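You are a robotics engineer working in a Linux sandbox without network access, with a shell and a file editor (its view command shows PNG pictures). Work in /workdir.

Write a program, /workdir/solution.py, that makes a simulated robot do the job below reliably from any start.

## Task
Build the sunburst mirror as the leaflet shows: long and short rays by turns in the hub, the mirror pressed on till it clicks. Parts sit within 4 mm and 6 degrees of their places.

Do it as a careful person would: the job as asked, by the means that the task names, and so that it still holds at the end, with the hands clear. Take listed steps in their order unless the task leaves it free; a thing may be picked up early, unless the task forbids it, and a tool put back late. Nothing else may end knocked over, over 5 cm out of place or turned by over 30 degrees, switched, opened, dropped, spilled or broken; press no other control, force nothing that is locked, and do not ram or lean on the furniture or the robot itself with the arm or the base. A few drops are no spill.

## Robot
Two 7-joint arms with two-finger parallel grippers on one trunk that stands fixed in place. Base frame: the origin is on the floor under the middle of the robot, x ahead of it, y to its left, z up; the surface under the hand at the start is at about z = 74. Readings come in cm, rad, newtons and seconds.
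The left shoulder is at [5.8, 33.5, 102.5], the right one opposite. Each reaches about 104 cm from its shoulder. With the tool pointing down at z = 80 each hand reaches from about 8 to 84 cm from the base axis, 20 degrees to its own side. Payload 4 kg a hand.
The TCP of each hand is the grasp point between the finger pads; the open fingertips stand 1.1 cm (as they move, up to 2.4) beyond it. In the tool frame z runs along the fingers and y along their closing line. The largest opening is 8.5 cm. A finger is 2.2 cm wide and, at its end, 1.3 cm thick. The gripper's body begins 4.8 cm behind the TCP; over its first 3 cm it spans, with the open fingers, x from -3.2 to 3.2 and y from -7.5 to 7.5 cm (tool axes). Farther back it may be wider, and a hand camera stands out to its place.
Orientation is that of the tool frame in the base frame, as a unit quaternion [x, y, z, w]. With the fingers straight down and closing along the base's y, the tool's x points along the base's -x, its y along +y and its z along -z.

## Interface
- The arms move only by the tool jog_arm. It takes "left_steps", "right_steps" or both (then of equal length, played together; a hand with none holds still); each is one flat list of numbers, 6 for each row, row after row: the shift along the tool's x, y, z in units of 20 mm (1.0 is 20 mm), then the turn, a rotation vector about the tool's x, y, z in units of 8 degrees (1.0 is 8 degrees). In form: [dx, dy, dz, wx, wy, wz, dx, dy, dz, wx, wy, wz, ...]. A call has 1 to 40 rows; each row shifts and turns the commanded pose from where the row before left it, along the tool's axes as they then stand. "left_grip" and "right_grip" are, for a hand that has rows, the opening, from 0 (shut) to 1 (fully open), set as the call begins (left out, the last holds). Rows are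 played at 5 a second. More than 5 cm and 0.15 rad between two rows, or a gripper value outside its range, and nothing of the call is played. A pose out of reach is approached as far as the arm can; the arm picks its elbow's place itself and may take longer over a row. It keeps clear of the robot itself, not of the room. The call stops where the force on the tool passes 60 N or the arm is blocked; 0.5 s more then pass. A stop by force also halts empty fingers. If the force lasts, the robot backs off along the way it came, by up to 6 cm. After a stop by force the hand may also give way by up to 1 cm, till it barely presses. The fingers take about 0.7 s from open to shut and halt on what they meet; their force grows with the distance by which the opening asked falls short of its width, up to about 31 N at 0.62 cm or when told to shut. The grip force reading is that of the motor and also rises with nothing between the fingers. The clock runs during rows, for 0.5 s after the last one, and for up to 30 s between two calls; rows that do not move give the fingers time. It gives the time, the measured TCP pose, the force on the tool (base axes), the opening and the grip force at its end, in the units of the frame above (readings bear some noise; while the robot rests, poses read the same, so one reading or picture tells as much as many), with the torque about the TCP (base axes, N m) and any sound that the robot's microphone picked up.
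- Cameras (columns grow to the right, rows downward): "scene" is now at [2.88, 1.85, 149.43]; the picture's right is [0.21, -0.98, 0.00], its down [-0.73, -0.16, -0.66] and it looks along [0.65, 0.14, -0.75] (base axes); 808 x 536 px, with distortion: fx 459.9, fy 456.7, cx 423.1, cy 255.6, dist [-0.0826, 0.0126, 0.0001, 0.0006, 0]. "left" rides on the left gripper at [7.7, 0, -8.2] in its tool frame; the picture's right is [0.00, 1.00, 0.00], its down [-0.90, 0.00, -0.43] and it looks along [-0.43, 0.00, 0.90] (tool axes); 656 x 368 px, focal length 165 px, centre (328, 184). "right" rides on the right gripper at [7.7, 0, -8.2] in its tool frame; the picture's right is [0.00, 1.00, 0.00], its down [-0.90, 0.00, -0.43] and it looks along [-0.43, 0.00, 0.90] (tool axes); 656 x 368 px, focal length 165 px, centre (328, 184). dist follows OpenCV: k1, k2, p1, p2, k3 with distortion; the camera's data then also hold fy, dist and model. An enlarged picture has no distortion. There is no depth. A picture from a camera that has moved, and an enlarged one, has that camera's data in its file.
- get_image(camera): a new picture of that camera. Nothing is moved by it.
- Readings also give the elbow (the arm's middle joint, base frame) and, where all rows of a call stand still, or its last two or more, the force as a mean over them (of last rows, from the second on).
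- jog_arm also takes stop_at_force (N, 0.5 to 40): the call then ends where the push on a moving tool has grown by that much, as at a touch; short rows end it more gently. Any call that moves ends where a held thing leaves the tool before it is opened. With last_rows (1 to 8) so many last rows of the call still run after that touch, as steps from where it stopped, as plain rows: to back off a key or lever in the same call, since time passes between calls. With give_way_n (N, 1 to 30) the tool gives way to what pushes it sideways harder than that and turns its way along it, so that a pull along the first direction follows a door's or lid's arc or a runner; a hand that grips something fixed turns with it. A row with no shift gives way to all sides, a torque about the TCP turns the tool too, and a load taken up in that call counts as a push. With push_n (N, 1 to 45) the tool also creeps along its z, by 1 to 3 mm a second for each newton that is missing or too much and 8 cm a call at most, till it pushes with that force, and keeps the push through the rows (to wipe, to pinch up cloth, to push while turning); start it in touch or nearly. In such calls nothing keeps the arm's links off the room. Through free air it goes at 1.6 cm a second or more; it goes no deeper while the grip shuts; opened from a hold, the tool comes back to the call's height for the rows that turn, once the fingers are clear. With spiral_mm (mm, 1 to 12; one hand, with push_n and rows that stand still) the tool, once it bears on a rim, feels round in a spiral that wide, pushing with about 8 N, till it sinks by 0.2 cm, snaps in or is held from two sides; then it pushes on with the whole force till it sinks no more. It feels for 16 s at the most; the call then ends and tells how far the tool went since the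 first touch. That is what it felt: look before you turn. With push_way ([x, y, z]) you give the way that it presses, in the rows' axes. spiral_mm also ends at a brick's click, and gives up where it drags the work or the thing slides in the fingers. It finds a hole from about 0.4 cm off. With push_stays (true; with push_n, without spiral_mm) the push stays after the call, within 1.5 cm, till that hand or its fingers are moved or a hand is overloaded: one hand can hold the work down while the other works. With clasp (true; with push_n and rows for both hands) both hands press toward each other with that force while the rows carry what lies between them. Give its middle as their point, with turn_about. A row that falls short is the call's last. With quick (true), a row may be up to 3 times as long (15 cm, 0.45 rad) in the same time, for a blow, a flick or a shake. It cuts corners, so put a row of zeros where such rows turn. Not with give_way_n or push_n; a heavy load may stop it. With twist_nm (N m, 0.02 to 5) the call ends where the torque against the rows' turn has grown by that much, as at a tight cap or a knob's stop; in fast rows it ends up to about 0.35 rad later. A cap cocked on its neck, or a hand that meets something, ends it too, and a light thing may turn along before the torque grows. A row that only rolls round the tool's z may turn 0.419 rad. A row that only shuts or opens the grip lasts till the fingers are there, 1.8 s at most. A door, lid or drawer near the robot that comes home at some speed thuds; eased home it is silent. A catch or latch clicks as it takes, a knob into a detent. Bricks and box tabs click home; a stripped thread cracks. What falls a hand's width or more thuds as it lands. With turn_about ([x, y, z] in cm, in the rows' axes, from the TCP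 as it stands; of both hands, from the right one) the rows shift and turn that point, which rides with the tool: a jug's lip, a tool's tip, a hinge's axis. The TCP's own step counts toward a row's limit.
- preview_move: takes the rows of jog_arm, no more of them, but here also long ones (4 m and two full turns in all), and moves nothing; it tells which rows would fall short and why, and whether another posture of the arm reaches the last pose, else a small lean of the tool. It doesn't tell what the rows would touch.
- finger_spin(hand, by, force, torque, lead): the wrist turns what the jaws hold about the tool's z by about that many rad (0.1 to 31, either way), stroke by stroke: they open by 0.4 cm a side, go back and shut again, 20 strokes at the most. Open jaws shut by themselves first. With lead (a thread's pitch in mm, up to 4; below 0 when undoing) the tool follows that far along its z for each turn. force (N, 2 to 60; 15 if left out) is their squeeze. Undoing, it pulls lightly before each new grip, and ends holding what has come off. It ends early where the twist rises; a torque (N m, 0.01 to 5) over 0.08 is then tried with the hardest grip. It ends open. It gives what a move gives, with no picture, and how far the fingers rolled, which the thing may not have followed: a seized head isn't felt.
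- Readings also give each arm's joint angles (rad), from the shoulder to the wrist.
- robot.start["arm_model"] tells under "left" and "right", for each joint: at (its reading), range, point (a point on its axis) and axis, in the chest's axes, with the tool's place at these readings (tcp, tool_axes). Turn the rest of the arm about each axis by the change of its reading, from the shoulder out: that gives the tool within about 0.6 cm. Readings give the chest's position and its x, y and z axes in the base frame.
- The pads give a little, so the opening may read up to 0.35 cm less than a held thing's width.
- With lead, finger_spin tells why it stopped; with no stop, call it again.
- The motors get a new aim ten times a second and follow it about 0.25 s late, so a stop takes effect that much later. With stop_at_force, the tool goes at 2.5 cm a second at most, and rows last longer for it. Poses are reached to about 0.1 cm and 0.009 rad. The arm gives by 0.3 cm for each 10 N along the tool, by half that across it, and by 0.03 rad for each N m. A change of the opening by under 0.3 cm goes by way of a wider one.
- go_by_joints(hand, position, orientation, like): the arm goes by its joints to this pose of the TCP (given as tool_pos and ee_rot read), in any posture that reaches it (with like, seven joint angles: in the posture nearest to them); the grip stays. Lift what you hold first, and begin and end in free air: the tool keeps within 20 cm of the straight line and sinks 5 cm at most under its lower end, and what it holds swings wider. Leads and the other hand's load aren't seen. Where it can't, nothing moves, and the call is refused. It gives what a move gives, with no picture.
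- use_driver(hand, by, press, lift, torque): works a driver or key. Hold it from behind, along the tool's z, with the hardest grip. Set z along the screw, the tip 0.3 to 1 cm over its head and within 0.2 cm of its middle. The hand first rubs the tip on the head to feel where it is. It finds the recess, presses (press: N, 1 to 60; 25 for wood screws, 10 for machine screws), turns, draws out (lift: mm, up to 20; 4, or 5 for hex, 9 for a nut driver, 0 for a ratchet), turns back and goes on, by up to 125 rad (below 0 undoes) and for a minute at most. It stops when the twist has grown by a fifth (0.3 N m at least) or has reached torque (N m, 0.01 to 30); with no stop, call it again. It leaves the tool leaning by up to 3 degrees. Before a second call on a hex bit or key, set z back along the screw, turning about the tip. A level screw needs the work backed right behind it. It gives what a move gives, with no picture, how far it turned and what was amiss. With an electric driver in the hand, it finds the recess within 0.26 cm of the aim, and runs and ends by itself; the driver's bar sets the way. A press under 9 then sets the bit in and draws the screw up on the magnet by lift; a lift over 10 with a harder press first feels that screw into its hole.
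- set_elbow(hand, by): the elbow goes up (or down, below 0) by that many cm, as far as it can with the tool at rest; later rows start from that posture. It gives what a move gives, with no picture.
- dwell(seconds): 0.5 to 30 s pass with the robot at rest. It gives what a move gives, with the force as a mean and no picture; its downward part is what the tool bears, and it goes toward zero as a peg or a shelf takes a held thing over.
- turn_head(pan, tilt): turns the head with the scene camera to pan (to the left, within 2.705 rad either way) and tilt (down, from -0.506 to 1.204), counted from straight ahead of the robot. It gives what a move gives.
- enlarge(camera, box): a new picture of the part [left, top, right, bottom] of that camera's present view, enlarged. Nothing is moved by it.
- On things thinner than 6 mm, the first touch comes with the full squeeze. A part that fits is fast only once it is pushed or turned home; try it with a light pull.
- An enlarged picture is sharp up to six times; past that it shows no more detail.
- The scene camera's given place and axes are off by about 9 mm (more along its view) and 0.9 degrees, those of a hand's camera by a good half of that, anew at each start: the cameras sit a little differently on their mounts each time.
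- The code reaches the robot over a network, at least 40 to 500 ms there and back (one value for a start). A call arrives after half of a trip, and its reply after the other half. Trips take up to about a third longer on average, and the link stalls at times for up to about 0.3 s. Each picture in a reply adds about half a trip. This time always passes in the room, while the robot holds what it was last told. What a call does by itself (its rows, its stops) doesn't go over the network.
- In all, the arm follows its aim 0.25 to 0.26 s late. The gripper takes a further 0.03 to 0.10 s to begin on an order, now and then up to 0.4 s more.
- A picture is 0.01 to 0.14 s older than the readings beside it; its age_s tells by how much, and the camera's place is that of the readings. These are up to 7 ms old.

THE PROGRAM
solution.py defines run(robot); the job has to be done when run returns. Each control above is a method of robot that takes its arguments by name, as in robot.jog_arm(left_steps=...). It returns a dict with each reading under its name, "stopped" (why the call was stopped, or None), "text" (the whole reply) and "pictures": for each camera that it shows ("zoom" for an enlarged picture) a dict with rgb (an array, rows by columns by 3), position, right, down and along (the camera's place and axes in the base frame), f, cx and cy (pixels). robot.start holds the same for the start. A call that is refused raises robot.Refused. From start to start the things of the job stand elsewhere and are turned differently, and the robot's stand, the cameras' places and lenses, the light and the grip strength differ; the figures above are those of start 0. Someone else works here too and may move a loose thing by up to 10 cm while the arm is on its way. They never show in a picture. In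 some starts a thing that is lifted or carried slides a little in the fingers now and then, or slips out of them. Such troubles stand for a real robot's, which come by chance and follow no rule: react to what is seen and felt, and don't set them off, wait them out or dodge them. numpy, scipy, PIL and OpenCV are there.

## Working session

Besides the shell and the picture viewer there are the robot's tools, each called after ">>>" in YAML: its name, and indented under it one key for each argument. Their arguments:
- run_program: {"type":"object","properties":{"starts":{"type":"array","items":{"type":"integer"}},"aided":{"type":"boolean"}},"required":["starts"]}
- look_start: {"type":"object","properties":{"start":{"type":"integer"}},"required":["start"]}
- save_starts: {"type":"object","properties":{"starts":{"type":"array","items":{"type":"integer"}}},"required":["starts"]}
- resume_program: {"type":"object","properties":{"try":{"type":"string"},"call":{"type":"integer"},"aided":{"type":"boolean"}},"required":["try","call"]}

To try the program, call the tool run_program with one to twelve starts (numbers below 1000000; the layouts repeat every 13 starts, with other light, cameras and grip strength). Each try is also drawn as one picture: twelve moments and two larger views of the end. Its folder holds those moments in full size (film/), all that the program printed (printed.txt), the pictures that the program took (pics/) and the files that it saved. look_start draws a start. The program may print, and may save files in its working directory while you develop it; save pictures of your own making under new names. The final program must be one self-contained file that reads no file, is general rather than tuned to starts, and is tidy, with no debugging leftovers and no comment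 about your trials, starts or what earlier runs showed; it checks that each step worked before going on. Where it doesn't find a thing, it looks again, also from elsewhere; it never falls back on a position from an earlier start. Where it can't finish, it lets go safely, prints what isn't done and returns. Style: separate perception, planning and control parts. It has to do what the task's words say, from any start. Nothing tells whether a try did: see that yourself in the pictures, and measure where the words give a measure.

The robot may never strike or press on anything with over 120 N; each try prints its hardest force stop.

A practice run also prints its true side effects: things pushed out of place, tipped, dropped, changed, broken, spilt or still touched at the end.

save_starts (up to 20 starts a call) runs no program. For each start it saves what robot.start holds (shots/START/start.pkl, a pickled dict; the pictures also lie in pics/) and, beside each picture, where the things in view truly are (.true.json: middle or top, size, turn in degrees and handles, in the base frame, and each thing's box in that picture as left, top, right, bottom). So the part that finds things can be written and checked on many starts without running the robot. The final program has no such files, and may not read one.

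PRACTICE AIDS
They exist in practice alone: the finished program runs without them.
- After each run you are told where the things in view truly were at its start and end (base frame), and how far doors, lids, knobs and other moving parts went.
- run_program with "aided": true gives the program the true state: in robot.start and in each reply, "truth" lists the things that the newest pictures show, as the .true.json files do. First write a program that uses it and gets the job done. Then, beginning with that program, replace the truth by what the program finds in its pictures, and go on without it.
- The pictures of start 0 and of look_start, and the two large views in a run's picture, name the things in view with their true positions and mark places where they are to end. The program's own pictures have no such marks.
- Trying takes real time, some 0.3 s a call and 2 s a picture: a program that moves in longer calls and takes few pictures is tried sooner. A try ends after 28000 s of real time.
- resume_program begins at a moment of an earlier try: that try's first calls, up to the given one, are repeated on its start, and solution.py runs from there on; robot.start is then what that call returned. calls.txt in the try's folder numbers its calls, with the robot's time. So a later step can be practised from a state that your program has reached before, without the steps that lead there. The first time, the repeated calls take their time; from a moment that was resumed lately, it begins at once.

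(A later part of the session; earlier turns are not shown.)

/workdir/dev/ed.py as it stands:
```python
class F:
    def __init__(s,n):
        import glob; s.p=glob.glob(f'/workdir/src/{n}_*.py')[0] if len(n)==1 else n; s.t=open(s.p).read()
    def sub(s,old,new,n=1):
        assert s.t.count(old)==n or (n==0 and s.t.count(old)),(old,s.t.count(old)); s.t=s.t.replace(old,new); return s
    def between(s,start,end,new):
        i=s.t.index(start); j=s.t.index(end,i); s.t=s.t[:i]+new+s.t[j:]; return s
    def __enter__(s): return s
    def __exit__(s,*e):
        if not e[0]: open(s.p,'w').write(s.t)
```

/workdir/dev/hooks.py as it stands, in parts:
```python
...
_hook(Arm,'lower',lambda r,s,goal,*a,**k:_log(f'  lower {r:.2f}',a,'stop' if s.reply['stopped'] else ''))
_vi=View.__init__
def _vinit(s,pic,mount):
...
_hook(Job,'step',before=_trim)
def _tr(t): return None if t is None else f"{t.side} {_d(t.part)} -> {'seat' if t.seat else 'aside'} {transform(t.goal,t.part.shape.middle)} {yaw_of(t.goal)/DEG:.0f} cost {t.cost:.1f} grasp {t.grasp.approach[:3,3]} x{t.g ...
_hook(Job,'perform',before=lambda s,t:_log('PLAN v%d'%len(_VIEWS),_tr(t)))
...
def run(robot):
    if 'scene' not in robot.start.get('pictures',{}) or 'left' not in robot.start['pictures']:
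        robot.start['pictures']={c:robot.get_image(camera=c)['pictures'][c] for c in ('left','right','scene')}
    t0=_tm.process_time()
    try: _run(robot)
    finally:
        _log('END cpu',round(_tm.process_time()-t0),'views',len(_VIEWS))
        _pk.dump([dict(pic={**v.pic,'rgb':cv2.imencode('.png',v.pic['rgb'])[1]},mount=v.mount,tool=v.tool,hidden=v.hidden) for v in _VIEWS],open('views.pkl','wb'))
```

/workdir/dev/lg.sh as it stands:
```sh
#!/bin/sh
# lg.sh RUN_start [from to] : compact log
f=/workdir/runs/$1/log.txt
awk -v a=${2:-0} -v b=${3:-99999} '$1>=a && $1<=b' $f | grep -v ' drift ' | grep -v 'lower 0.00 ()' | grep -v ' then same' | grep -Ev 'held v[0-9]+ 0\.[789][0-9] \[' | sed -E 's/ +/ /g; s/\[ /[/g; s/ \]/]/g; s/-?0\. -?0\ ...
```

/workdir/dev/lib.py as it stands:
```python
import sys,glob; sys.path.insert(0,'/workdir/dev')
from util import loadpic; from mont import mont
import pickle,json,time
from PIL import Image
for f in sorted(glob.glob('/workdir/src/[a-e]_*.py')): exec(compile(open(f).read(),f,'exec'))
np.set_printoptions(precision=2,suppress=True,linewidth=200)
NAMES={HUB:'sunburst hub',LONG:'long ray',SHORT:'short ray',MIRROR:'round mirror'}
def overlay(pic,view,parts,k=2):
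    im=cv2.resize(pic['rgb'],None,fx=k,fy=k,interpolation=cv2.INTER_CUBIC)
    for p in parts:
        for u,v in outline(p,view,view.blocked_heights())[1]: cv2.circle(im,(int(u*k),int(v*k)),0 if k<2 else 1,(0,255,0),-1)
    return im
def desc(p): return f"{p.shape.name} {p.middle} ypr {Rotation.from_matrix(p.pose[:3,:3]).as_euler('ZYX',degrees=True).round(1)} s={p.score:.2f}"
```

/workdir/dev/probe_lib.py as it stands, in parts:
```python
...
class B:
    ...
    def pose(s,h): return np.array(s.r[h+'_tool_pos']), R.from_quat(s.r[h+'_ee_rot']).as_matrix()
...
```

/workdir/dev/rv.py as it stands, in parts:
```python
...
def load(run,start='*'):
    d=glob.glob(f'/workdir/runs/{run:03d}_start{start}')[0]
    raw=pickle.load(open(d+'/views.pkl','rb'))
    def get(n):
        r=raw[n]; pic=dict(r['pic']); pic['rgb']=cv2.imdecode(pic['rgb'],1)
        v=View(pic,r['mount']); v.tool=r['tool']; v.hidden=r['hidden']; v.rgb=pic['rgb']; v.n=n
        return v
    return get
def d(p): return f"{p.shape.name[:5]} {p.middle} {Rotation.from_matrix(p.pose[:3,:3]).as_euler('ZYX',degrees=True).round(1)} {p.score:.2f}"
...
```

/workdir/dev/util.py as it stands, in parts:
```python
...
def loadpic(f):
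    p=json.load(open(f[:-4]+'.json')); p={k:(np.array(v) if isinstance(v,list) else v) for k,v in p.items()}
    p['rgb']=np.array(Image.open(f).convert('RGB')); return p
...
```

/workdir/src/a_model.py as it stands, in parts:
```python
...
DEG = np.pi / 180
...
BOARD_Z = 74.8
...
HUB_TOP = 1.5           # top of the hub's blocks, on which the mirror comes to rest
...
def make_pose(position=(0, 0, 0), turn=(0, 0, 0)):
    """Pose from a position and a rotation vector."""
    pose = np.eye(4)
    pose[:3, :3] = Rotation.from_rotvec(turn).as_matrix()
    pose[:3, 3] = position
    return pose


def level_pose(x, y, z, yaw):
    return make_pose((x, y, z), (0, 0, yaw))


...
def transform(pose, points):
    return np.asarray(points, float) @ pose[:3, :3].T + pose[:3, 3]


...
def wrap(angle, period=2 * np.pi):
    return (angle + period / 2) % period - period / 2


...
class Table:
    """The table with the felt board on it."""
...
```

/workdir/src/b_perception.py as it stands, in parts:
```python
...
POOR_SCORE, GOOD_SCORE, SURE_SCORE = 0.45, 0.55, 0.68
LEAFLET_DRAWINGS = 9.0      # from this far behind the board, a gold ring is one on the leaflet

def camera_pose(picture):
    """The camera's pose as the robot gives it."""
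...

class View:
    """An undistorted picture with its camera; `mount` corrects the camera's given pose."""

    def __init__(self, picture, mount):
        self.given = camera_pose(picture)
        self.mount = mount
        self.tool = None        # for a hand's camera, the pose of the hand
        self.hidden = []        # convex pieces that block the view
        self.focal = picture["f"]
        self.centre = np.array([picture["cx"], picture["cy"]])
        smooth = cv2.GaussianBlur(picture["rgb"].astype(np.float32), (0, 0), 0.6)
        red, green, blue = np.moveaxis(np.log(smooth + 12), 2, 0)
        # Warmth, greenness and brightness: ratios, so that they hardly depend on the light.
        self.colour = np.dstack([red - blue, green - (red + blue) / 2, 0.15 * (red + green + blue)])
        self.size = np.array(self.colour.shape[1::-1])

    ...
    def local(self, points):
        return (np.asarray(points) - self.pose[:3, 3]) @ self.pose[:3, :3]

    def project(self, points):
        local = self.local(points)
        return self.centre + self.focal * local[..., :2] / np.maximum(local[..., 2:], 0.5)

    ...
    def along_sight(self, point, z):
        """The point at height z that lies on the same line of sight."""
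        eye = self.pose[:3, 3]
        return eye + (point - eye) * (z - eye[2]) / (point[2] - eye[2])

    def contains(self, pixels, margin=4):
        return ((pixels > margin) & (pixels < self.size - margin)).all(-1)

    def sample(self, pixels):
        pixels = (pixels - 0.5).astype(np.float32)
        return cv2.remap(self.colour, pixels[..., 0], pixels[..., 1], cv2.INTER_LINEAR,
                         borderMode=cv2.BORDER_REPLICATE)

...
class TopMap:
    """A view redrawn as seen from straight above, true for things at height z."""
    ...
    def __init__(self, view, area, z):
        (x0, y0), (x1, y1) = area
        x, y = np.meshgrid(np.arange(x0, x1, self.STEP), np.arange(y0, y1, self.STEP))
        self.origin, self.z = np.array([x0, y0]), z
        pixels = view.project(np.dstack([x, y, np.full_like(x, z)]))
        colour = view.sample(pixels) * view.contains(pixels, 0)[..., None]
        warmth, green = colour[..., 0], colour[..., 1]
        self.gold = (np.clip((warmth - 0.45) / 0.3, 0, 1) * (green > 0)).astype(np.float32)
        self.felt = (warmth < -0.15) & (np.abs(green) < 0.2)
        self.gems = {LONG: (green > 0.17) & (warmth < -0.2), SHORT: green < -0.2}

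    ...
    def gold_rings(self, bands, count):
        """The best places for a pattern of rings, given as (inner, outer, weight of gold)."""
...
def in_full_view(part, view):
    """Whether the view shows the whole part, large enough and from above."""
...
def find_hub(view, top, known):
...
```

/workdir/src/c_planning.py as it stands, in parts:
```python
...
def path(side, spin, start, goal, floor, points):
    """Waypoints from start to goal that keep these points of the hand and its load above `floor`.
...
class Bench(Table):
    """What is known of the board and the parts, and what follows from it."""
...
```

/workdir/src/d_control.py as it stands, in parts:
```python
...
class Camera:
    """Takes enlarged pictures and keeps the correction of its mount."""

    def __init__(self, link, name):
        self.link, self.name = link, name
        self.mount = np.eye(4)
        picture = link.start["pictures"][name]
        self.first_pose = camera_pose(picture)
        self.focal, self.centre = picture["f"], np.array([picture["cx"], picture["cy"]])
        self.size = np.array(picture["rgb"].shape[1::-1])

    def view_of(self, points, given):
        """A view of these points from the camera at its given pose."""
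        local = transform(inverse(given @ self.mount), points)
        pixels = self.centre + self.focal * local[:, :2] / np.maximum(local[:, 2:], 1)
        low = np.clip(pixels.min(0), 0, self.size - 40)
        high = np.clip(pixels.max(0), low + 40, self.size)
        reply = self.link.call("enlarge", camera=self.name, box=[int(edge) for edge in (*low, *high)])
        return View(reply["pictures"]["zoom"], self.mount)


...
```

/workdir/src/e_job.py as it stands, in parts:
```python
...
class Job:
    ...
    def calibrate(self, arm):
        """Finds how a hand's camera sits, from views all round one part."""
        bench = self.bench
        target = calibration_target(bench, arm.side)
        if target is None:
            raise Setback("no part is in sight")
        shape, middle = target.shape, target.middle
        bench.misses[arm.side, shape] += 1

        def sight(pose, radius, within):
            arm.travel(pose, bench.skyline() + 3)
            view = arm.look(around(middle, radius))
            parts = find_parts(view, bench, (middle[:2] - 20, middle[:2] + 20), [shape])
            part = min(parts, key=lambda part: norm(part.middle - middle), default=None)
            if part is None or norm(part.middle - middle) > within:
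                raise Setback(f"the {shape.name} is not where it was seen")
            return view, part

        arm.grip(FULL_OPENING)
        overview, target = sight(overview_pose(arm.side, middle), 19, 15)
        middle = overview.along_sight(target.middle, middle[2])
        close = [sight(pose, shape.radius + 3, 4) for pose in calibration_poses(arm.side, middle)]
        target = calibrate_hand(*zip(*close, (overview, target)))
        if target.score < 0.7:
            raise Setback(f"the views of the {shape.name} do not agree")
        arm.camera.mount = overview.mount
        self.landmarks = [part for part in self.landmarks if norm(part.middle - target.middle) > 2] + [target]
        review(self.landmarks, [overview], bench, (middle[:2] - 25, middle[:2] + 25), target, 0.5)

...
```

```bash
cd /workdir; cat > /tmp/d18.py <<'E'
import sys; sys.path.insert(0,'/workdir/dev')
from rv import *
V=load(18-2,18); B=Bench(level_pose(69.5,19.5,74.8,0))
for n in range(3,9):
    v=V(n)
    if v.tool is None: continue
    top=TopMap(v,((46,-5),(86,35)),BOARD_Z+HUB_TOP)
    print(n,top.gold_rings([(3.0, 4.6, 1.0), (5.8, 6.8, -0.7)], 2),[(d(p),in_full_view(p,v)) for p in find_hub(v,top,[])],v.pose[:3,3])
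E
python3 /tmp/d18.py; ls shots/100 shots/100/pics 2>/dev/null; cat dev/util.py
```

```text
3 [array([66.25, 15.12, 76.3 ]), array([66.38, 14.  , 76.3 ])] [('hub [66.36 15.1  77.4 ] [1.2 1.3 0.1] 0.91', np.True_), ('hub [66.43 14.09 75.55] [30.1 -1.4  1. ] 0.36', np.True_)] [ 59.91  15.12 101.79]
4 [array([66.38, 15.25, 76.3 ]), array([65.25, 15.12, 76.3 ])] [('hub [66.43 15.33 77.28] [ 1.3 -0.6  0.4] 0.97', np.True_), ('hub [65.46 14.99 75.47] [37.2 -0.7 -0.6] 0.31', np.True_)] [67.51 16.73 92.36]
5 [array([66.62, 15.12, 76.3 ]), array([66.5 , 16.25, 76.3 ])] [('hub [66.65 15.02 76.55] [ 0.6  4.  -3.5] 0.46', np.True_), ('hub [66.74 15.03 77.17] [ 1.   0.2 -0.1] 0.86', np.True_)] [68.17  6.21 91.79]
6 [array([66.25, 14.5 , 76.3 ]), array([67.12, 15.25, 76.3 ])] [('hub [66.72 14.95 77.24] [1.2 0.  0.5] 0.95', np.True_), ('hub [66.79 14.99 75.29] [ 1.2 -1.4  0.8] 0.37', np.True_)] [72.81 21.55 91.5 ]
shots/100:
pics
start.pkl

shots/100/pics:
000_left.json
000_left.png
000_left.true.json
000_right.json
000_right.png
000_right.true.json
000_scene.json
000_scene.png
000_scene.true.json
import numpy as np, json, cv2, pickle, glob
from PIL import Image
def loadpic(f):
    p=json.load(open(f[:-4]+'.json')); p={k:(np.array(v) if isinstance(v,list) else v) for k,v in p.items()}
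    p['rgb']=np.array(Image.open(f).convert('RGB')); return p
def proj(p,X):
    q=np.asarray(X)-p['position']; z=q@p['along']
    return np.stack([p['cx']+p['f']*(q@p['right'])/z,p['cy']+p['f']*(q@p['down'])/z],-1)
def ortho(p,c,yaw,w,h,s=100):
    xs=(np.arange(int(w*s))-w*s/2+.5)/s; ys=-(np.arange(int(h*s))-h*s/2+.5)/s
    X,Y=np.meshgrid(xs,ys); ca,sa=np.cos(yaw),np.sin(yaw)
    P=np.stack([c[0]+ca*X-sa*Y,c[1]+sa*X+ca*Y,np.full_like(X,c[2])],-1)
    uv=proj(p,P).astype(np.float32)-0.5
    return cv2.remap(p['rgb'],uv[...,0],uv[...,1],cv2.INTER_CUBIC)
def grid(im,s=100):
    im=im.copy();h,w=im.shape[:2]
    for k in range(-10,11):
        for j in range(-10,11):
            cv2.drawMarker(im,(w//2+k*s,h//2+j*s),(255,0,0) if k or j else (0,255,0),cv2.MARKER_CROSS,8,1)
    return im
def backproj(p,uv,z):
    uv=np.array(uv,float).reshape(-1,1,2)
    K=np.array([[p['f'],0,p['cx']],[0,p.get('fy',p['f']),p['cy']],[0,0,1.]])
    n=cv2.undistortPoints(uv,K,np.array(p.get('dist',np.zeros(5)),float))[:,0]
    d=n[:,:1]*p['right']+n[:,1:]*p['down']+p['along']
    return p['position']+d*((z-p['position'][2])/d[:,2:])
```

```bash
cd /workdir; cat > dev/t_col.py <<'E'
exec(open('/workdir/dev/lib.py').read())
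import os
def things(s,c):
    J=json.load(open(f'shots/{s}/pics/000_{c}.true.json')); return J if isinstance(J,list) else J.get('things',J)
rows=[]
for s in [25]+list(range(100,139)):
    T={}
    for c in ('scene','left','right'):
        for t in things(s,c): T[(t['name'],tuple(np.round(t['centre']).tolist()))]=t
    b=[t for t in T.values() if 'board' in t['name']]
    if not b: continue
    b=b[0]; B=Table(level_pose(*b['centre'][:2],74.8,wrap(b['yaw']*DEG+np.pi/2,np.pi)))
    out=[]
    for c in ('scene','left','right'):
        v=View(loadpic(f'shots/{s}/pics/000_{c}.png'),np.eye(4))
        def col(P):
            px=v.project(transform(B.board,P)); ok=v.contains(px)&(v.local(transform(B.board,P))[:,2]>3)
            return np.median(v.sample(px[ok][None])[0],0) if ok.sum()>20 else np.full(3,np.nan)
        g=np.mgrid[-12:12.1:1,-30:30.1:1].reshape(2,-1).T; felt=col(np.c_[g,0*g[:,0]])
        g=np.mgrid[-12:12.1:1,38:46.1:1].reshape(2,-1).T; g=np.r_[g,g*[1,-1]]; tab=col(np.c_[g,0*g[:,0]-0.8])
        out.append(np.r_[felt,tab]); 
    rows.append(out); print(s,' | '.join(str(o) for o in out))
R=np.array(rows); print(np.nanmin(R,0)); print(np.nanmedian(R,0)); print(np.nanmax(R,0))
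E
python3 dev/t_col.py
```

```text
25 [-0.14 -0.1   2.08  0.29 -0.01  2.36] | [-0.21 -0.09  2.09  0.21 -0.01  2.37] | [-0.27 -0.1   2.07  0.14 -0.02  2.36]
101 [-0.2  -0.07  1.98  0.22  0.01  2.27] | [-0.26 -0.06  2.07  0.16  0.02  2.37] | [-0.2  -0.08  2.08  0.21  0.01  2.37]
102 [-0.22 -0.07  2.12  0.2   0.01  2.39] | [-0.25 -0.06  2.16  0.16  0.03  2.46] | [-0.22 -0.05  2.17  0.17  0.03  2.43]
103 [-0.24 -0.08  2.11  0.17  0.    2.4 ] | [-0.23 -0.08  2.02  0.18  0.01  2.32] | [-0.23 -0.08  2.16  0.17  0.01  2.43]
104 [-0.21 -0.07  2.1   0.21  0.01  2.38] | [-0.17 -0.06  2.04  0.24  0.02  2.33] | [-0.24 -0.06  2.06  0.17  0.02  2.36]
105 [-0.3  -0.09  2.02  0.11  0.    2.32] | [-0.24 -0.1   2.1   0.17 -0.01  2.4 ] | [-0.21 -0.1   2.04  0.19 -0.01  2.32]
106 [-0.25 -0.06  2.    0.18  0.02  2.3 ] | [-0.26 -0.06  1.99  0.16  0.02  2.29] | [-0.26 -0.07  2.07  0.16  0.02  2.38]
107 [-0.25 -0.06  2.05  0.18  0.02  2.32] | [-0.3  -0.07  2.05  0.12  0.01  2.32] | [-0.23 -0.08  2.13  0.18  0.01  2.41]
108 [-0.31 -0.09  1.88  0.12 -0.01  2.16] | [-0.24 -0.09  2.07  0.17 -0.    2.36] | [-0.31 -0.08  2.13  0.1   0.    2.41]
109 [-0.21 -0.11  2.13  0.19 -0.02  2.4 ] | [-0.23 -0.1   2.15  0.17 -0.01  2.42] | [-0.25 -0.08  2.16  0.13  0.02  2.44]
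110 [-0.28 -0.07  2.09  0.13  0.02  2.38] | [-0.17 -0.08  2.16  0.23  0.01  2.44] | [-0.24 -0.07  2.17  0.15  0.02  2.45]
111 [-0.26 -0.09  2.01  0.16 -0.    2.3 ] | [-0.27 -0.1   2.04  0.14 -0.01  2.35] | [-0.25 -0.08  2.13  0.16  0.    2.43]
112 [-0.29 -0.07  2.07  0.13  0.01  2.36] | [-0.21 -0.07  2.02  0.2   0.01  2.32] | [-0.23 -0.08  2.12  0.18  0.01  2.42]
113 [-0.14 -0.09  2.02  0.28 -0.01  2.31] | [-0.24 -0.08  2.11  0.18  0.    2.4 ] | [-0.17 -0.08  2.05  0.24  0.01  2.34]
114 [-0.25 -0.06  2.04  0.17  0.02  2.33] | [-0.21 -0.07  2.2   0.15  0.04  2.48] | [-0.19 -0.07  2.16  0.22  0.02  2.44]
115 [-0.23 -0.06  2.1   0.19  0.02  2.39] | [-0.12 -0.07  2.14  0.29  0.01  2.44] | [-0.2  -0.06  2.22  0.13  0.03  2.49]
116 [-0.24 -0.07  2.13  0.18  0.01  2.43] | [-0.23 -0.06  2.14  0.16  0.02  2.42] | [-0.24 -0.08  2.15  0.16  0.    2.44]
118 [-0.23 -0.06  2.02  0.19  0.02  2.32] | [-0.2  -0.07  2.09  0.21  0.01  2.38] | [-0.19 -0.06  2.03  0.22  0.02  2.32]
119 [-0.31 -0.08  2.03  0.11 -0.    2.32] | [-0.26 -0.07  2.01  0.16  0.01  2.31] | [-0.26 -0.08  2.15  0.16  0.    2.44]
120 [-0.23 -0.06  2.06  0.19  0.02  2.34] | [-0.22 -0.06  2.12  0.18  0.03  2.42] | [-0.24 -0.06  2.06  0.17  0.02  2.37]
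121 [-0.21 -0.1   2.11  0.21 -0.01  2.4 ] | [-0.22 -0.1   2.15  0.18 -0.01  2.43] | [-0.22 -0.09  2.16  0.19 -0.    2.44]
122 [-0.35 -0.05  2.1   0.06  0.04  2.39] | [-0.17 -0.09  2.13  0.24 -0.    2.42] | [-0.26 -0.08  2.17  0.13  0.01  2.46]
123 [-0.25 -0.05  1.88  0.17  0.03  2.18] | [-0.26 -0.05  2.06  0.16  0.03  2.37] | [-0.23 -0.05  2.05  0.18  0.03  2.35]
124 [-0.18 -0.08  2.09  0.23  0.    2.37] | [-0.23 -0.07  1.98  0.19  0.01  2.26] | [-0.13 -0.09  2.05  0.29 -0.01  2.34]
125 [-0.25 -0.05  2.06  0.18  0.03  2.34] | [-0.18 -0.07  2.07  0.23  0.01  2.34] | [-0.29 -0.06  2.11  0.12  0.02  2.4 ]
126 [-0.32 -0.07  2.16  0.11  0.01  2.42] | [-0.34 -0.08  2.15  0.08  0.01  2.43] | [-0.28 -0.07  2.17  0.12  0.02  2.45]
127 [-0.26 -0.08  2.1   0.16  0.01  2.38] | [-0.31 -0.09  2.15  0.1  -0.    2.43] | [-0.22 -0.09  2.13  0.2  -0.    2.41]
129 [-0.17 -0.07  2.14  0.22  0.01  2.43] | [-0.26 -0.06  2.22  0.11  0.03  2.5 ] | [-0.2  -0.06  2.21  0.14  0.03  2.49]
130 [-0.28 -0.06  2.02  0.13  0.01  2.3 ] | [-0.25 -0.08  2.09  0.16  0.01  2.38] | [-0.22 -0.08  2.12  0.19  0.01  2.42]
131 [-0.33 -0.07  1.99  0.09  0.01  2.3 ] | [-0.37 -0.07  2.02  0.04  0.01  2.34] | [-0.24 -0.08  2.11  0.17  0.    2.42]
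132 [-0.41 -0.05  2.06  0.01  0.04  2.35] | [-0.24 -0.06  2.04  0.18  0.02  2.33] | [-0.24 -0.08  2.08  0.17  0.01  2.38]
133 [-0.3  -0.09  2.01  0.12 -0.    2.31] | [-0.49 -0.07  2.1  -0.07  0.01  2.39] | [-0.27 -0.09  2.12  0.14 -0.    2.42]
134 [-0.23 -0.06  1.95  0.19  0.02  2.26] | [-0.22 -0.06  2.04  0.2   0.02  2.34] | [-0.24 -0.06  2.12  0.17  0.02  2.41]
135 [-0.25 -0.07  2.14  0.17  0.02  2.43] | [-0.27 -0.08  2.18  0.12  0.01  2.47] | [-0.18 -0.1   2.12  0.21 -0.01  2.42]
136 [-0.24 -0.07  2.01  0.18  0.01  2.3 ] | [-0.24 -0.07  2.08  0.17  0.02  2.37] | [-0.2  -0.05  2.06  0.21  0.03  2.35]
137 [-0.24 -0.08  2.03  0.19  0.    2.3 ] | [-0.3  -0.07  2.12  0.12  0.01  2.39] | [-0.28 -0.11  2.08  0.13 -0.03  2.36]
138 [-0.28 -0.06  2.16  0.14  0.02  2.43] | [-0.32 -0.07  2.21  0.1   0.01  2.49] | [-0.33 -0.07  2.21  0.08  0.01  2.49]
[[-0.41 -0.11  1.88  0.01 -0.02  2.16]
 [-0.49 -0.1   1.98 -0.07 -0.01  2.26]
 [-0.33 -0.11  2.03  0.08 -0.03  2.32]]
[[-0.25 -0.07  2.06  0.18  0.01  2.34]
 [-0.24 -0.07  2.09  0.17  0.01  2.38]
 [-0.24 -0.08  2.12  0.17  0.01  2.42]]
[[-0.14 -0.05  2.16  0.29  0.04  2.43]
 [-0.12 -0.05  2.22  0.29  0.04  2.5 ]
 [-0.13 -0.05  2.22  0.29  0.03  2.49]]
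```

```bash
cd /workdir; cat > /tmp/e4.py <<'E'
import sys; sys.path.insert(0,'/workdir/dev')
from ed import F
with F('b') as f:
    f.sub('''class View:
    """An undistorted picture with its camera; `mount` corrects the camera's given pose."""

    def __init__(self, picture, mount):''','''def colours_of(picture):
    """Warmth, greenness and brightness: ratios, so that they hardly depend on the light."""
    smooth = cv2.GaussianBlur(picture["rgb"].astype(np.float32), (0, 0), 0.6)
    red, green, blue = np.moveaxis(np.log(smooth + 12), 2, 0)
    return np.dstack([red - blue, green - (red + blue) / 2, 0.15 * (red + green + blue)])


def colour_cast(picture):
    """A camera's colour cast, from a picture in which the table is the brightest large thing."""
    colours = colours_of(picture).reshape(-1, 3)
    brightest = colours[colours[:, 2] >= np.percentile(colours[:, 2], 88)]
    warmth, green, _ = np.median(brightest, 0)
    return np.array([warmth - TABLE_WARMTH, green, 0], np.float32)


class View:
    """An undistorted picture with its camera; `mount` corrects the camera's given pose."""

    def __init__(self, picture, mount, cast=0.0):''')
    f.between('        smooth = cv2.GaussianBlur(picture["rgb"].astype(np.float32), (0, 0), 0.6)\n        red','        self.size =','        self.colour = colours_of(picture) - cast\n')
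    f.sub('LEAFLET_DRAWINGS = 9.0','TABLE_WARMTH = 0.16\nLEAFLET_DRAWINGS = 9.0')
    f.sub('self.felt = (warmth < -0.15)','self.felt = (warmth < -0.1)')
with F('d') as f:
    f.sub('''"""Takes enlarged pictures and keeps the correction of its mount."""''','''"""Takes enlarged pictures and keeps the corrections of its mount and its colours."""''')
    f.sub('''        self.first_pose = camera_pose(picture)
''','''        self.first_pose, self.cast = camera_pose(picture), colour_cast(picture)
''')
    f.sub('["zoom"], self.mount)','["zoom"], self.mount, self.cast)')
with F('e') as f:
    f.sub('''        middle = overview.along_sight(target.middle, middle[2])
''','''        # The height at which the part seems to lie shows how far the camera is off along its view.
        depth_error = (middle[2] - target.middle[2]) / overview.pose[2, 2]
        arm.camera.mount = overview.mount @ make_pose((0, 0, depth_error))
        middle = target.middle + depth_error * overview.pose[:3, 2]
''')
with F('/workdir/dev/hooks.py') as f:
    f.between('_vi=View.__init__','def _tr(t)','''_vi=View.__init__; _VF=open('views.pks','wb'); _PEND=[]
def _flush():
    for v,pic,mount in _PEND: _pk.dump(dict(pic={**pic,'rgb':cv2.imencode('.png',pic['rgb'])[1]},mount=mount,tool=v.tool,hidden=v.hidden,cast=v.cast),_VF)
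    _PEND.clear(); _VF.flush()
def _vinit(s,pic,mount,cast=0.):
    _flush(); _vi(s,pic,mount,cast); s.cast=cast; s.n=len(_VIEWS); _VIEWS.append(0); _PEND.append((s,pic,mount))
View.__init__=_vinit
''')
    f.between("        _pk.dump([dict(pic","\n","        _flush()")
    f.sub("'views',len(_VIEWS))","'views',len(_VIEWS),'MB',__import__('resource').getrusage(0).ru_maxrss//1000)")
with F('/workdir/dev/rv.py') as f:
    f.sub('''    raw=pickle.load(open(d+'/views.pkl','rb'))
''','''    if glob.glob(d+'/views.pkl'): raw=pickle.load(open(d+'/views.pkl','rb'))
    else:
        raw=[]; h=open(d+'/views.pks','rb')
        try:
            while 1: raw.append(pickle.load(h))
        except EOFError: pass
''')
    f.sub("View(pic,r['mount'])","View(pic,r['mount'],r.get('cast',0.))")
with F('/workdir/dev/t_col.py') as f:
    f.sub("v=View(loadpic(f'shots/{s}/pics/000_{c}.png'),np.eye(4))","p=loadpic(f'shots/{s}/pics/000_{c}.png'); v=View(p,np.eye(4),colour_cast(p))")
E
python3 /tmp/e4.py; python3 dev/t_col.py | tail -9; W=200 dev/lg.sh 016_start22 250 400
```

```text
[[-0.27 -0.09  1.88  0.15 -0.    2.16]
 [-0.27 -0.1   1.98  0.15 -0.    2.26]
 [-0.26 -0.1   2.03  0.15 -0.    2.32]]
[[-0.26 -0.08  2.06  0.16 -0.    2.34]
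 [-0.25 -0.08  2.09  0.16 -0.    2.38]
 [-0.25 -0.08  2.12  0.16 -0.    2.42]]
[[-0.23 -0.08  2.16  0.18  0.    2.43]
 [-0.2  -0.08  2.22  0.19  0.02  2.5 ]
 [-0.18 -0.08  2.22  0.18  0.01  2.49]]
 251.0 shut 1.4
 251.0 took v44 1.4 long [75.07 22.28 75.5] [67. ] 0.88 off [-0.02 -0. -0.14]
 257.0 hover [-0.08 -0.03 1.36] hub [63.63 9.25] 4.8
 263.3 lower 0.00 (3.0, 0.1) 
 263.3 bottom [0. -0.02 0.03] [-0.32 0.13 -0.23]
 279.3 inspect v50 ['L 0.11 0 0.82', 'L 0.01 0 0.81', 'L 0.05 1 0.80']
 283.3 PLAN v53 left long [94.55 27.69 74.7] [-29. ] 0.90 -> seat [69.49 4.28 75.5] -40 cost 16.0 grasp [3.72 -0.26 3.12] roll 0.12
 308.1 shut 1.46
 308.1 took v55 1.46 long [94.35 27.64 74.78] [-31. -1. 4.] 0.80 off [0.01 -0.13 0.12]
 311.8 held v56 0.71 SLID [0.15 -0.13 0.] [0. 0. 1.47]
 320.8 held v58 0.79 SLID [-0.37 0.02 0.27] [0.51 2.23 0.11]
 320.8 hover [-0.26 -0.03 1.59] hub [63.69 9.17] 4.7
 329.6 lower 1.25 (3.0, 0.1) stop
 329.6 bottom [0.1 0.02 1.26] [0.01 0.06 -0.15]
 332.4 hover [0.1 0.05 1.52] hub [63.67 9.2] 4.7
 336.5 lower 1.07 (3.0, 0.1) stop
 336.5 bottom [-0.08 -0.02 1.03] [-0.02 0.1 -0.21]
 339.3 hover [-0.01 -0.04 1.59] hub [63.67 9.19] 4.7
 343.3 lower 1.12 (3.0, 0.1) stop
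 343.3 bottom [-0.01 0. 1.12] [-0.02 0.14 0.28]
 346.1 hover [0.03 0.1 1.59] hub [63.69 9.19] 4.7
 350.3 lower 0.97 (3.0, 0.1) stop
 350.3 bottom [-0.11 0.04 0.97] [-0.02 0.09 -0.3]
 353.1 hover [-0.02 -0.06 1.63] hub [63.7 9.19] 4.7
 357.3 lower 1.14 (3.0, 0.1) stop
 357.3 bottom [-0.02 0.12 1.12] [-0. 0.12 0.24]
 360.1 hover [0.05 0.1 1.46] hub [63.68 9.19] 4.7
 364.1 lower 1.02 (3.0, 0.1) stop
 364.1 bottom [-0.1 0.02 1.] [-0.36 -0.15 0.24]
 366.9 hover [-0.04 -0.02 1.58] hub [63.7 9.18] 4.7
 370.8 lower 1.25 (3.0, 0.1) stop
 370.8 bottom [0.17 0.01 1.23] [-0.11 0.01 -0.09]
 373.6 hover [0.06 0.01 1.5] hub [63.66 9.19] 4.7
 379.2 lower 0.45 (3.0, 0.1) stop
 379.2 held v81 0.83 SLID [-2.04 -0.07 2.32] [0.51 26.16 0.85]
 379.2 bottom [-2.14 -0.02 2.73] [0.41 26.05 0.75]
 385.0 SETBACK <run_path>.Setback: the long ray does not go in
```

```bash
cd /workdir; W=200 dev/lg.sh 016_start23 | grep -v shut | awk '$1>420' | cut -c1-170; ls runs/016_start22/pics | tail -8
```

```text
 436.0 took v80 1.39 short [68.43 -14.32 75.5] [-95. ] 0.80 off [-0.09 0.02 -0.12]
 448.8 hover [-0.02 0.03 1.5] hub [67.47 11.32] 3.5
 452.9 lower 0.98 (3.0, 0.1) stop
 452.9 bottom [0.02 -0.01 0.96] [0.04 0.01 -0.02]
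 455.7 hover [-0.08 -0.07 1.48] hub [67.45 11.34] 3.5
 460.2 lower 0.89 (3.0, 0.1) stop
 460.2 bottom [0.02 -0.03 0.86] [0.08 -0.03 0.06]
 463.0 hover [0.04 0.05 1.54] hub [67.44 11.34] 3.5
 467.5 lower 0.93 (3.0, 0.1) stop
 467.5 bottom [0.01 -0.09 0.93] [-0.29 0.34 0.18]
 470.3 hover [0.02 0.03 1.51] hub [67.46 11.32] 3.4
 474.1 lower 1.24 (3.0, 0.1) stop
 474.1 bottom [-0.02 -0.01 1.25] [-0.03 0. 0.07]
 476.8 hover [-0.05 0.01 1.58] hub [67.42 11.3] 3.5
 481.5 lower 0.91 (3.0, 0.1) stop
 481.5 bottom [0.06 0.06 0.93] [-0.05 0. 0.08]
 484.3 hover [-0.04 -0.01 1.52] hub [67.4 11.29] 3.6
 488.1 lower 1.30 (3.0, 0.1) stop
 488.1 bottom [-0.01 -0.11 1.3] [-0.04 -0.05 -0.03]
 490.9 hover [-0.12 0.03 1.51] hub [67.44 11.3] 3.6
 497.0 lower 0.00 (3.0, 0.1) 
 497.0 bottom [0.15 -0.01 0.] [-0.09 -0.11 -0.01]
 508.7 inspect v104 ['S 0.06 0 0.85', 'S 0.05 0 0.89', 'L 0.07 1 0.93', 'L 0.04 0 0.91', 'L 0.18 1 0.77', 'L 0.02 0 0.93']
 512.7 PLAN v107 left short [73.3 -16.03 75.5] [-87. ] 0.97 -> seat [71.79 7.4 75.5] -42 cost 5.4 grasp [3.57 -0.26 3.12] roll 0.12
 533.3 took v109 1.49 short [73.35 -16.05 75.52] [-89. -0. 6.] 0.80 off [0.05 -0.1 -0.02]
 540.8 hover [-0.03 -0. 1.46] hub [67.39 11.28] 3.6
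 545.2 lower 0.86 (3.0, 0.1) stop
 545.2 held v114 0.75 SLID [0.11 -0.06 0.] [0. 0. 0.56]
 545.2 bottom [0.11 -0.05 0.83] [0.07 0.09 0.69]
 547.9 hover [0.06 -0.1 1.54] hub [67.33 11.31] 3.5
 551.1 lower 1.45 (3.0, 0.1) stop
 551.1 bottom [-0.05 0.01 1.47] [0.03 0.12 -0.11]
 553.8 hover [-0.06 0.01 1.47] hub [67.31 11.31] 3.4
 557.9 lower 0.94 (3.0, 0.1) stop
 557.9 bottom [0.18 0. 0.95] [0.07 -0.13 -0.13]
 560.7 hover [0.09 0.05 1.64] hub [67.27 11.36] 3.3
 564.0 lower 1.46 (3.0, 0.1) stop
 564.0 bottom [-0.11 -0. 1.45] [-0.24 0.21 -0.02]
 566.8 hover [0.01 0.07 1.49] hub [67.26 11.36] 3.3
 570.4 lower 1.38 (3.0, 0.1) stop
 570.4 bottom [0.05 0.07 1.41] [0.13 -0.11 0.02]
 573.2 hover [-0.03 0.04 1.53] hub [67.24 11.36] 3.2
 576.7 lower 1.41 (3.0, 0.1) stop
 576.7 bottom [0.01 -0.1 1.44] [0.13 -0.1 0.05]
 579.5 hover [0.04 0.02 1.53] hub [67.24 11.38] 3.2
 584.3 lower 0.81 (3.0, 0.1) stop
 584.3 bottom [0.23 -0.01 0.8] [-0.21 0.27 0.15]
 587.1 hover [0.07 -0.02 1.56] hub [67.15 11.47] 3.4
 590.6 lower 1.44 (3.0, 0.1) stop
 590.6 bottom [-0.16 0.02 1.44] [0.16 -0.11 0.02]
 592.1 SETBACK <run_path>.Setback: the short ray does not go in
 594.6 held v136 0.79 SLID [-0.13 0.01 0.11] [0.03 1.9 -0.32]
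 614.5 PLAN v140 left short [63.14 -5.19 75.5] [-59. ] 0.94 -> seat [62.74 15.39 75.5] 138 cost 0.2 grasp [4.25 0. 2.85] roll 0.00
 635.0 took v142 1.42 short [63.07 -4.93 75.5] [-59. ] 0.92 off [0.05 0.01 -0.02]
 641.6 held v143 0.69 [0.04 ] [-0. -0. 0.08]
 648.5 held v145 0.68 [0. ] [-0. -0. 0.05]
 648.5 hover [0.01 0.07 1.54] hub [67.15 11.51] 3.2
 654.8 lower 1.33 (3.0, 0.1) stop
 654.8 held v147 0.67 [0. ] [-0. -0. -0.02]
 654.8 bottom [-0.04 -0.01 1.32] [-0.1 -0.06 0.01]
 660.8 held v148 0.66 [-0. ] [-0. ]
 660.8 hover [-0.03 -0.02 1.49] hub [67.14 11.48] 3.2
 667.4 lower 1.01 (3.0, 0.1) stop
 667.4 held v150 0.69 [0. ] [-0. ]
 667.4 bottom [0.01 -0.06 0.97] [-0.09 -0.01 -0.02]
 672.8 held v151 0.68 [-0. ] [-0. -0. -0.02]
 672.8 hover [-0.03 0.05 1.45] hub [67.15 11.48] 3.2
 680.1 lower 0.97 (3.0, 0.1) stop
 680.1 held v153 0.75 SLID [-0.1 0. 0.05] [-0.1 -0.62 0.]
 680.1 bottom [0. 0. 1.02] [0.14 -0.27 -0.04]
 686.0 hover [0. 0.02 1.5] hub [67.14 11.5] 3.2
 693.3 lower 1.03 (3.0, 0.1) stop
 693.3 bottom [-0.1 0. 1.01] [0.08 0.11 -0.05]
 699.1 hover [-0.02 -0.04 1.52] hub [67.15 11.49] 3.2
 706.5 lower 1.04 (3.0, 0.1) stop
 706.5 bottom [-0.03 0.05 1.03] [-0.04 0.32 -0.02]
 712.2 hover [-0.03 0.04 1.49] hub [67.17 11.51] 3.2
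 719.1 lower 1.01 (3.0, 0.1) stop
 719.1 bottom [-0. -0.03 1.01] [-0.03 0.3 -0.01]
 725.3 hover [0.01 -0.03 1.51] hub [67.15 11.5] 3.2
 731.8 lower 0.97 (3.0, 0.1) stop
 731.8 bottom [0.06 0.03 0.95] [0.03 -0.39 -0.]
 737.0 hover [0.02 0.07 1.57] hub [67.16 11.51] 3.2
 743.5 lower 1.02 (3.0, 0.1) stop
 743.5 bottom [-0.12 -0.02 1.04] [-0.04 0.33 -0.02]
 747.3 SETBACK <run_path>.Setback: the short ray does not go in
 759.2 lower 0.23 () stop
 768.4 PLAN v173 left short [58.8 20.76 75.5] [91. ] 0.91 -> seat [62.77 15.45 75.5] 138 cost 0.0 grasp [4.55 0. 2.67] roll 0.00
 788.9 took v175 1.44 short [58.9 20.71 75.5] [91. ] 0.80 off [-0.06 -0. 0.03]
 791.8 held v176 0.64 [0. ] [-0. -0. -0.13]
 798.6 held v178 0.63 [0. ] [-0. -0. 0.01]
 798.6 hover [0.03 -0.05 1.45] hub [67.16 11.5] 3.2
 807.4 lower 0.00 (3.0, 0.1) stop
 807.4 held v180 0.67 [0.02 ] [-0. -0. 0.1]
 807.4 bottom [0.01 -0.03 -0.] [0.01 0.05 0.16]
 819.3 inspect v181 ['S 0.08 2 0.85', 'S 0.08 1 0.93', 'S 0.13 3 0.89', 'L 0.19 3 0.94', 'L 0.06 1 0.90', 'L 0.22 1 0.89', 'L 0.19 2 0.93']
 823.5 PLAN v184 right short [83.98 -12.5 75.5] [-109. ] 0.79 -> aside [63.22 -11.19 75.5] -59 cost 8.1 grasp [5.53 -0.26 3.12] roll -0.12
 845.9 took v186 1.42 short [83.86 -12.37 75.51] [-108. 0. 5.] 0.80 off [0.16 0.09 -0.09]
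 856.7 lower 0.20 () stop
 864.9 PLAN v191 left short [63.22 -11.19 75.5] [-59. ] 0.94 -> seat [71.53 7.56 75.5] -42 cost 0.8 grasp [3.96 0. 2.91] roll 0.00
 884.7 took v193 1.43 short [63.37 -11.16 75.5] [-59. ] 0.81 off [-0.08 0.02 -0.13]
 891.4 hover [0.04 0.04 1.44] hub [67.13 11.48] 3.3
 897.5 lower 0.05 (3.0, 0.1) stop
 897.5 bottom [0.02 0.01 0.04] [0.13 0.11 0.28]
 910.2 inspect v199 ['S 0.08 2 0.84', 'S 0.07 0 0.93', 'S 0.11 3 0.90', 'S 0.05 1 0.88', 'L 0.17 3 0.94', 'L 0.05 1 0.90', 'L 0.16 1 0.83', 'L 0.17 2 0.94']
 914.3 PLAN v202 right mirro [67. -25.74 75.6] [-0. ] 0.78 -> seat [67.16 11.51 77.1] 0 cost 2.4 grasp [-0.35 -0.29 3.02] roll 0.00
 922.2 review [202] ~mirro [66.53 -25.51 75.6] [1. ] 0.81 by [-0.47 0.23 0.]
 934.7 took v204 5.74 mirro [66.55 -25.51 75.6] [-1. ] 0.91 off [-0.07 0.01 -0.01]
 941.7 hover [0.03 -0. 1.43] hub [67.14 11.39] 3.1
 947.8 lower 0.00 (3.0, 0.1) 
 947.8 bottom [0.03 0. 0.04] [-0.05 0.25 0.]
 950.5 ! jog_arm right ['heard: snap'] [-0.8, 0.3, 0.3]
 950.5 lower 1.38 (10, 0.1) stop
 958.7 inspect v210 ['S 0.09 3 0.97', 'S 0.10 1 0.92', 'S 0.04 2 0.95', 'S 0.03 0 0.82', 'M 0.01 0 0.80', 'L 0.10 2 0.84', 'L 0.20 2 0.96', 'L 0.20 1 0.89', 'L 0.04 1 0.9
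 963.7 END cpu 181 views 213
239_zoom.json
239_zoom.png
242_zoom.json
242_zoom.png
243_zoom.json
243_zoom.png
247_zoom.json
247_zoom.png
```

```bash
cd /workdir; grep -l -E "spiral|push_n|give_way" runs/*/solution.py dev/* 2>/dev/null; ls dev; grep -n -E " (65[0-9]|66[0-9])\.[0-9] s" runs/016_start23/calls.txt; for f in runs/01[3-6]_*/log.txt; do awk '/PLAN/{side=$4; kind=$5; n=0; g=$0} /lower .*3.0, 0.1/{n++; h=h" "$3} /inspect|SETBACK/{ if(n>1) print FILENAME, side, kind, h; n=0; h=""}' $f; done | sed 's/runs.//; s/.log.txt//'; cat runs/01[3-6]_*/log.txt | grep -c "inspect"
```

```text
runs/009_start0/solution.py
runs/009_start7/solution.py
dev/probe9.py
build.sh
ed.py
hooks.py
lg.sh
lib.py
mont.py
probe10.py
probe7.py
probe8.py
probe9.py
probe_lib.py
rv.py
shapefit.py
sv.py
t_blob.py
t_col.py
t_fine.py
t_held.py
t_layouts.py
t_path.py
t_ph.py
t_plan.py
t_plan2.py
t_short.py
t_show.py
t_survey.py
t_survey2.py
util.py
396:396 651.8 s enlarge
397:397 653.4 s jog_arm
398:398 654.8 s jog_arm
399:399 654.9 s enlarge
400:400 659.5 s jog_arm
401:401 660.8 s jog_arm
402:402 660.9 s enlarge
403:403 663.5 s enlarge
404:404 665.0 s jog_arm
405:405 667.4 s jog_arm
406:406 667.5 s enlarge
013_start0 left short  0.60 0.00
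013_start0 left long  0.91 0.26
013_start2 right long  0.91 0.27
013_start5 left long  0.73 0.10
013_start5 left long  1.06 0.14
013_start5 left short  1.01 0.08
013_start5 right short  1.08 0.00
013_start5 left short  1.00 0.07
013_start5 left short  1.00 0.46
014_start3 left long  0.92 0.00
014_start3 left short  1.17 1.19 1.16 1.20 1.18 1.16 0.59 1.19
014_start3 right short  1.06 1.06 0.00
014_start4 left short  1.10 1.20 1.11 1.22 1.12 1.15 0.00
014_start4 left short  0.97 0.00
014_start6 left long  1.20 0.95 0.03
014_start6 left short  0.99 0.00
015_start10 left long  0.98 0.00
015_start10 left short  1.04 0.95 0.00
015_start10 left short  0.99 0.00
015_start10 left short  0.98 0.00
015_start11 left long  0.91 0.00
015_start11 left long  0.64 0.72 1.04 1.13 1.06 1.13 1.29 0.31
015_start11 left short  1.01 0.05
015_start11 left short  1.00 0.00
015_start11 left mirro  0.46 0.00
015_start12 left long  1.02 0.16
015_start12 right short  1.17 0.33
015_start7 left long  0.97 0.93 0.00
015_start7 left short  0.96 0.97 0.00
015_start8 left long  0.98 0.00
015_start8 left short  0.93 0.00
015_start8 left short  0.99 0.00
015_start9 left short  1.04 0.12
015_start9 right short  1.16 0.98 1.15 1.12 0.35
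016_start14 left long  1.10 1.04 0.37
016_start15 right short  1.12 0.00
016_start15 right short  1.05 0.00
016_start16 left short  0.91 0.88 0.00
016_start17 left long  0.93 0.88 0.00
016_start17 left long  1.00 1.02 0.02
016_start17 left short  0.99 1.03 1.00 0.00
016_start17 left short  1.00 0.00
016_start17 right short  1.09 0.16
016_start17 left mirro  0.49 0.45
016_start18 left long  0.89 0.00
016_start18 left short  1.34 1.01 0.04
016_start19 left short  1.03 0.00
016_start20 left short  0.96 0.00
016_start21 left long  0.97 0.95 0.00
016_start21 left long  0.94 0.00
016_start21 left long  0.98 0.00
016_start21 left short  0.97 0.15
016_start21 left short  1.02 0.05
016_start21 left mirro  0.45 0.00
016_start22 left long  1.25 1.07 1.12 0.97 1.14 1.02 1.25 0.45
016_start23 left long  0.90 0.00
016_start23 left short  0.98 0.89 0.93 1.24 0.91 1.30 0.00
016_start23 left short  0.86 1.45 0.94 1.46 1.38 1.41 0.81 1.44
016_start23 left short  1.33 1.01 0.97 1.03 1.04 1.01 0.97 1.02
208
```

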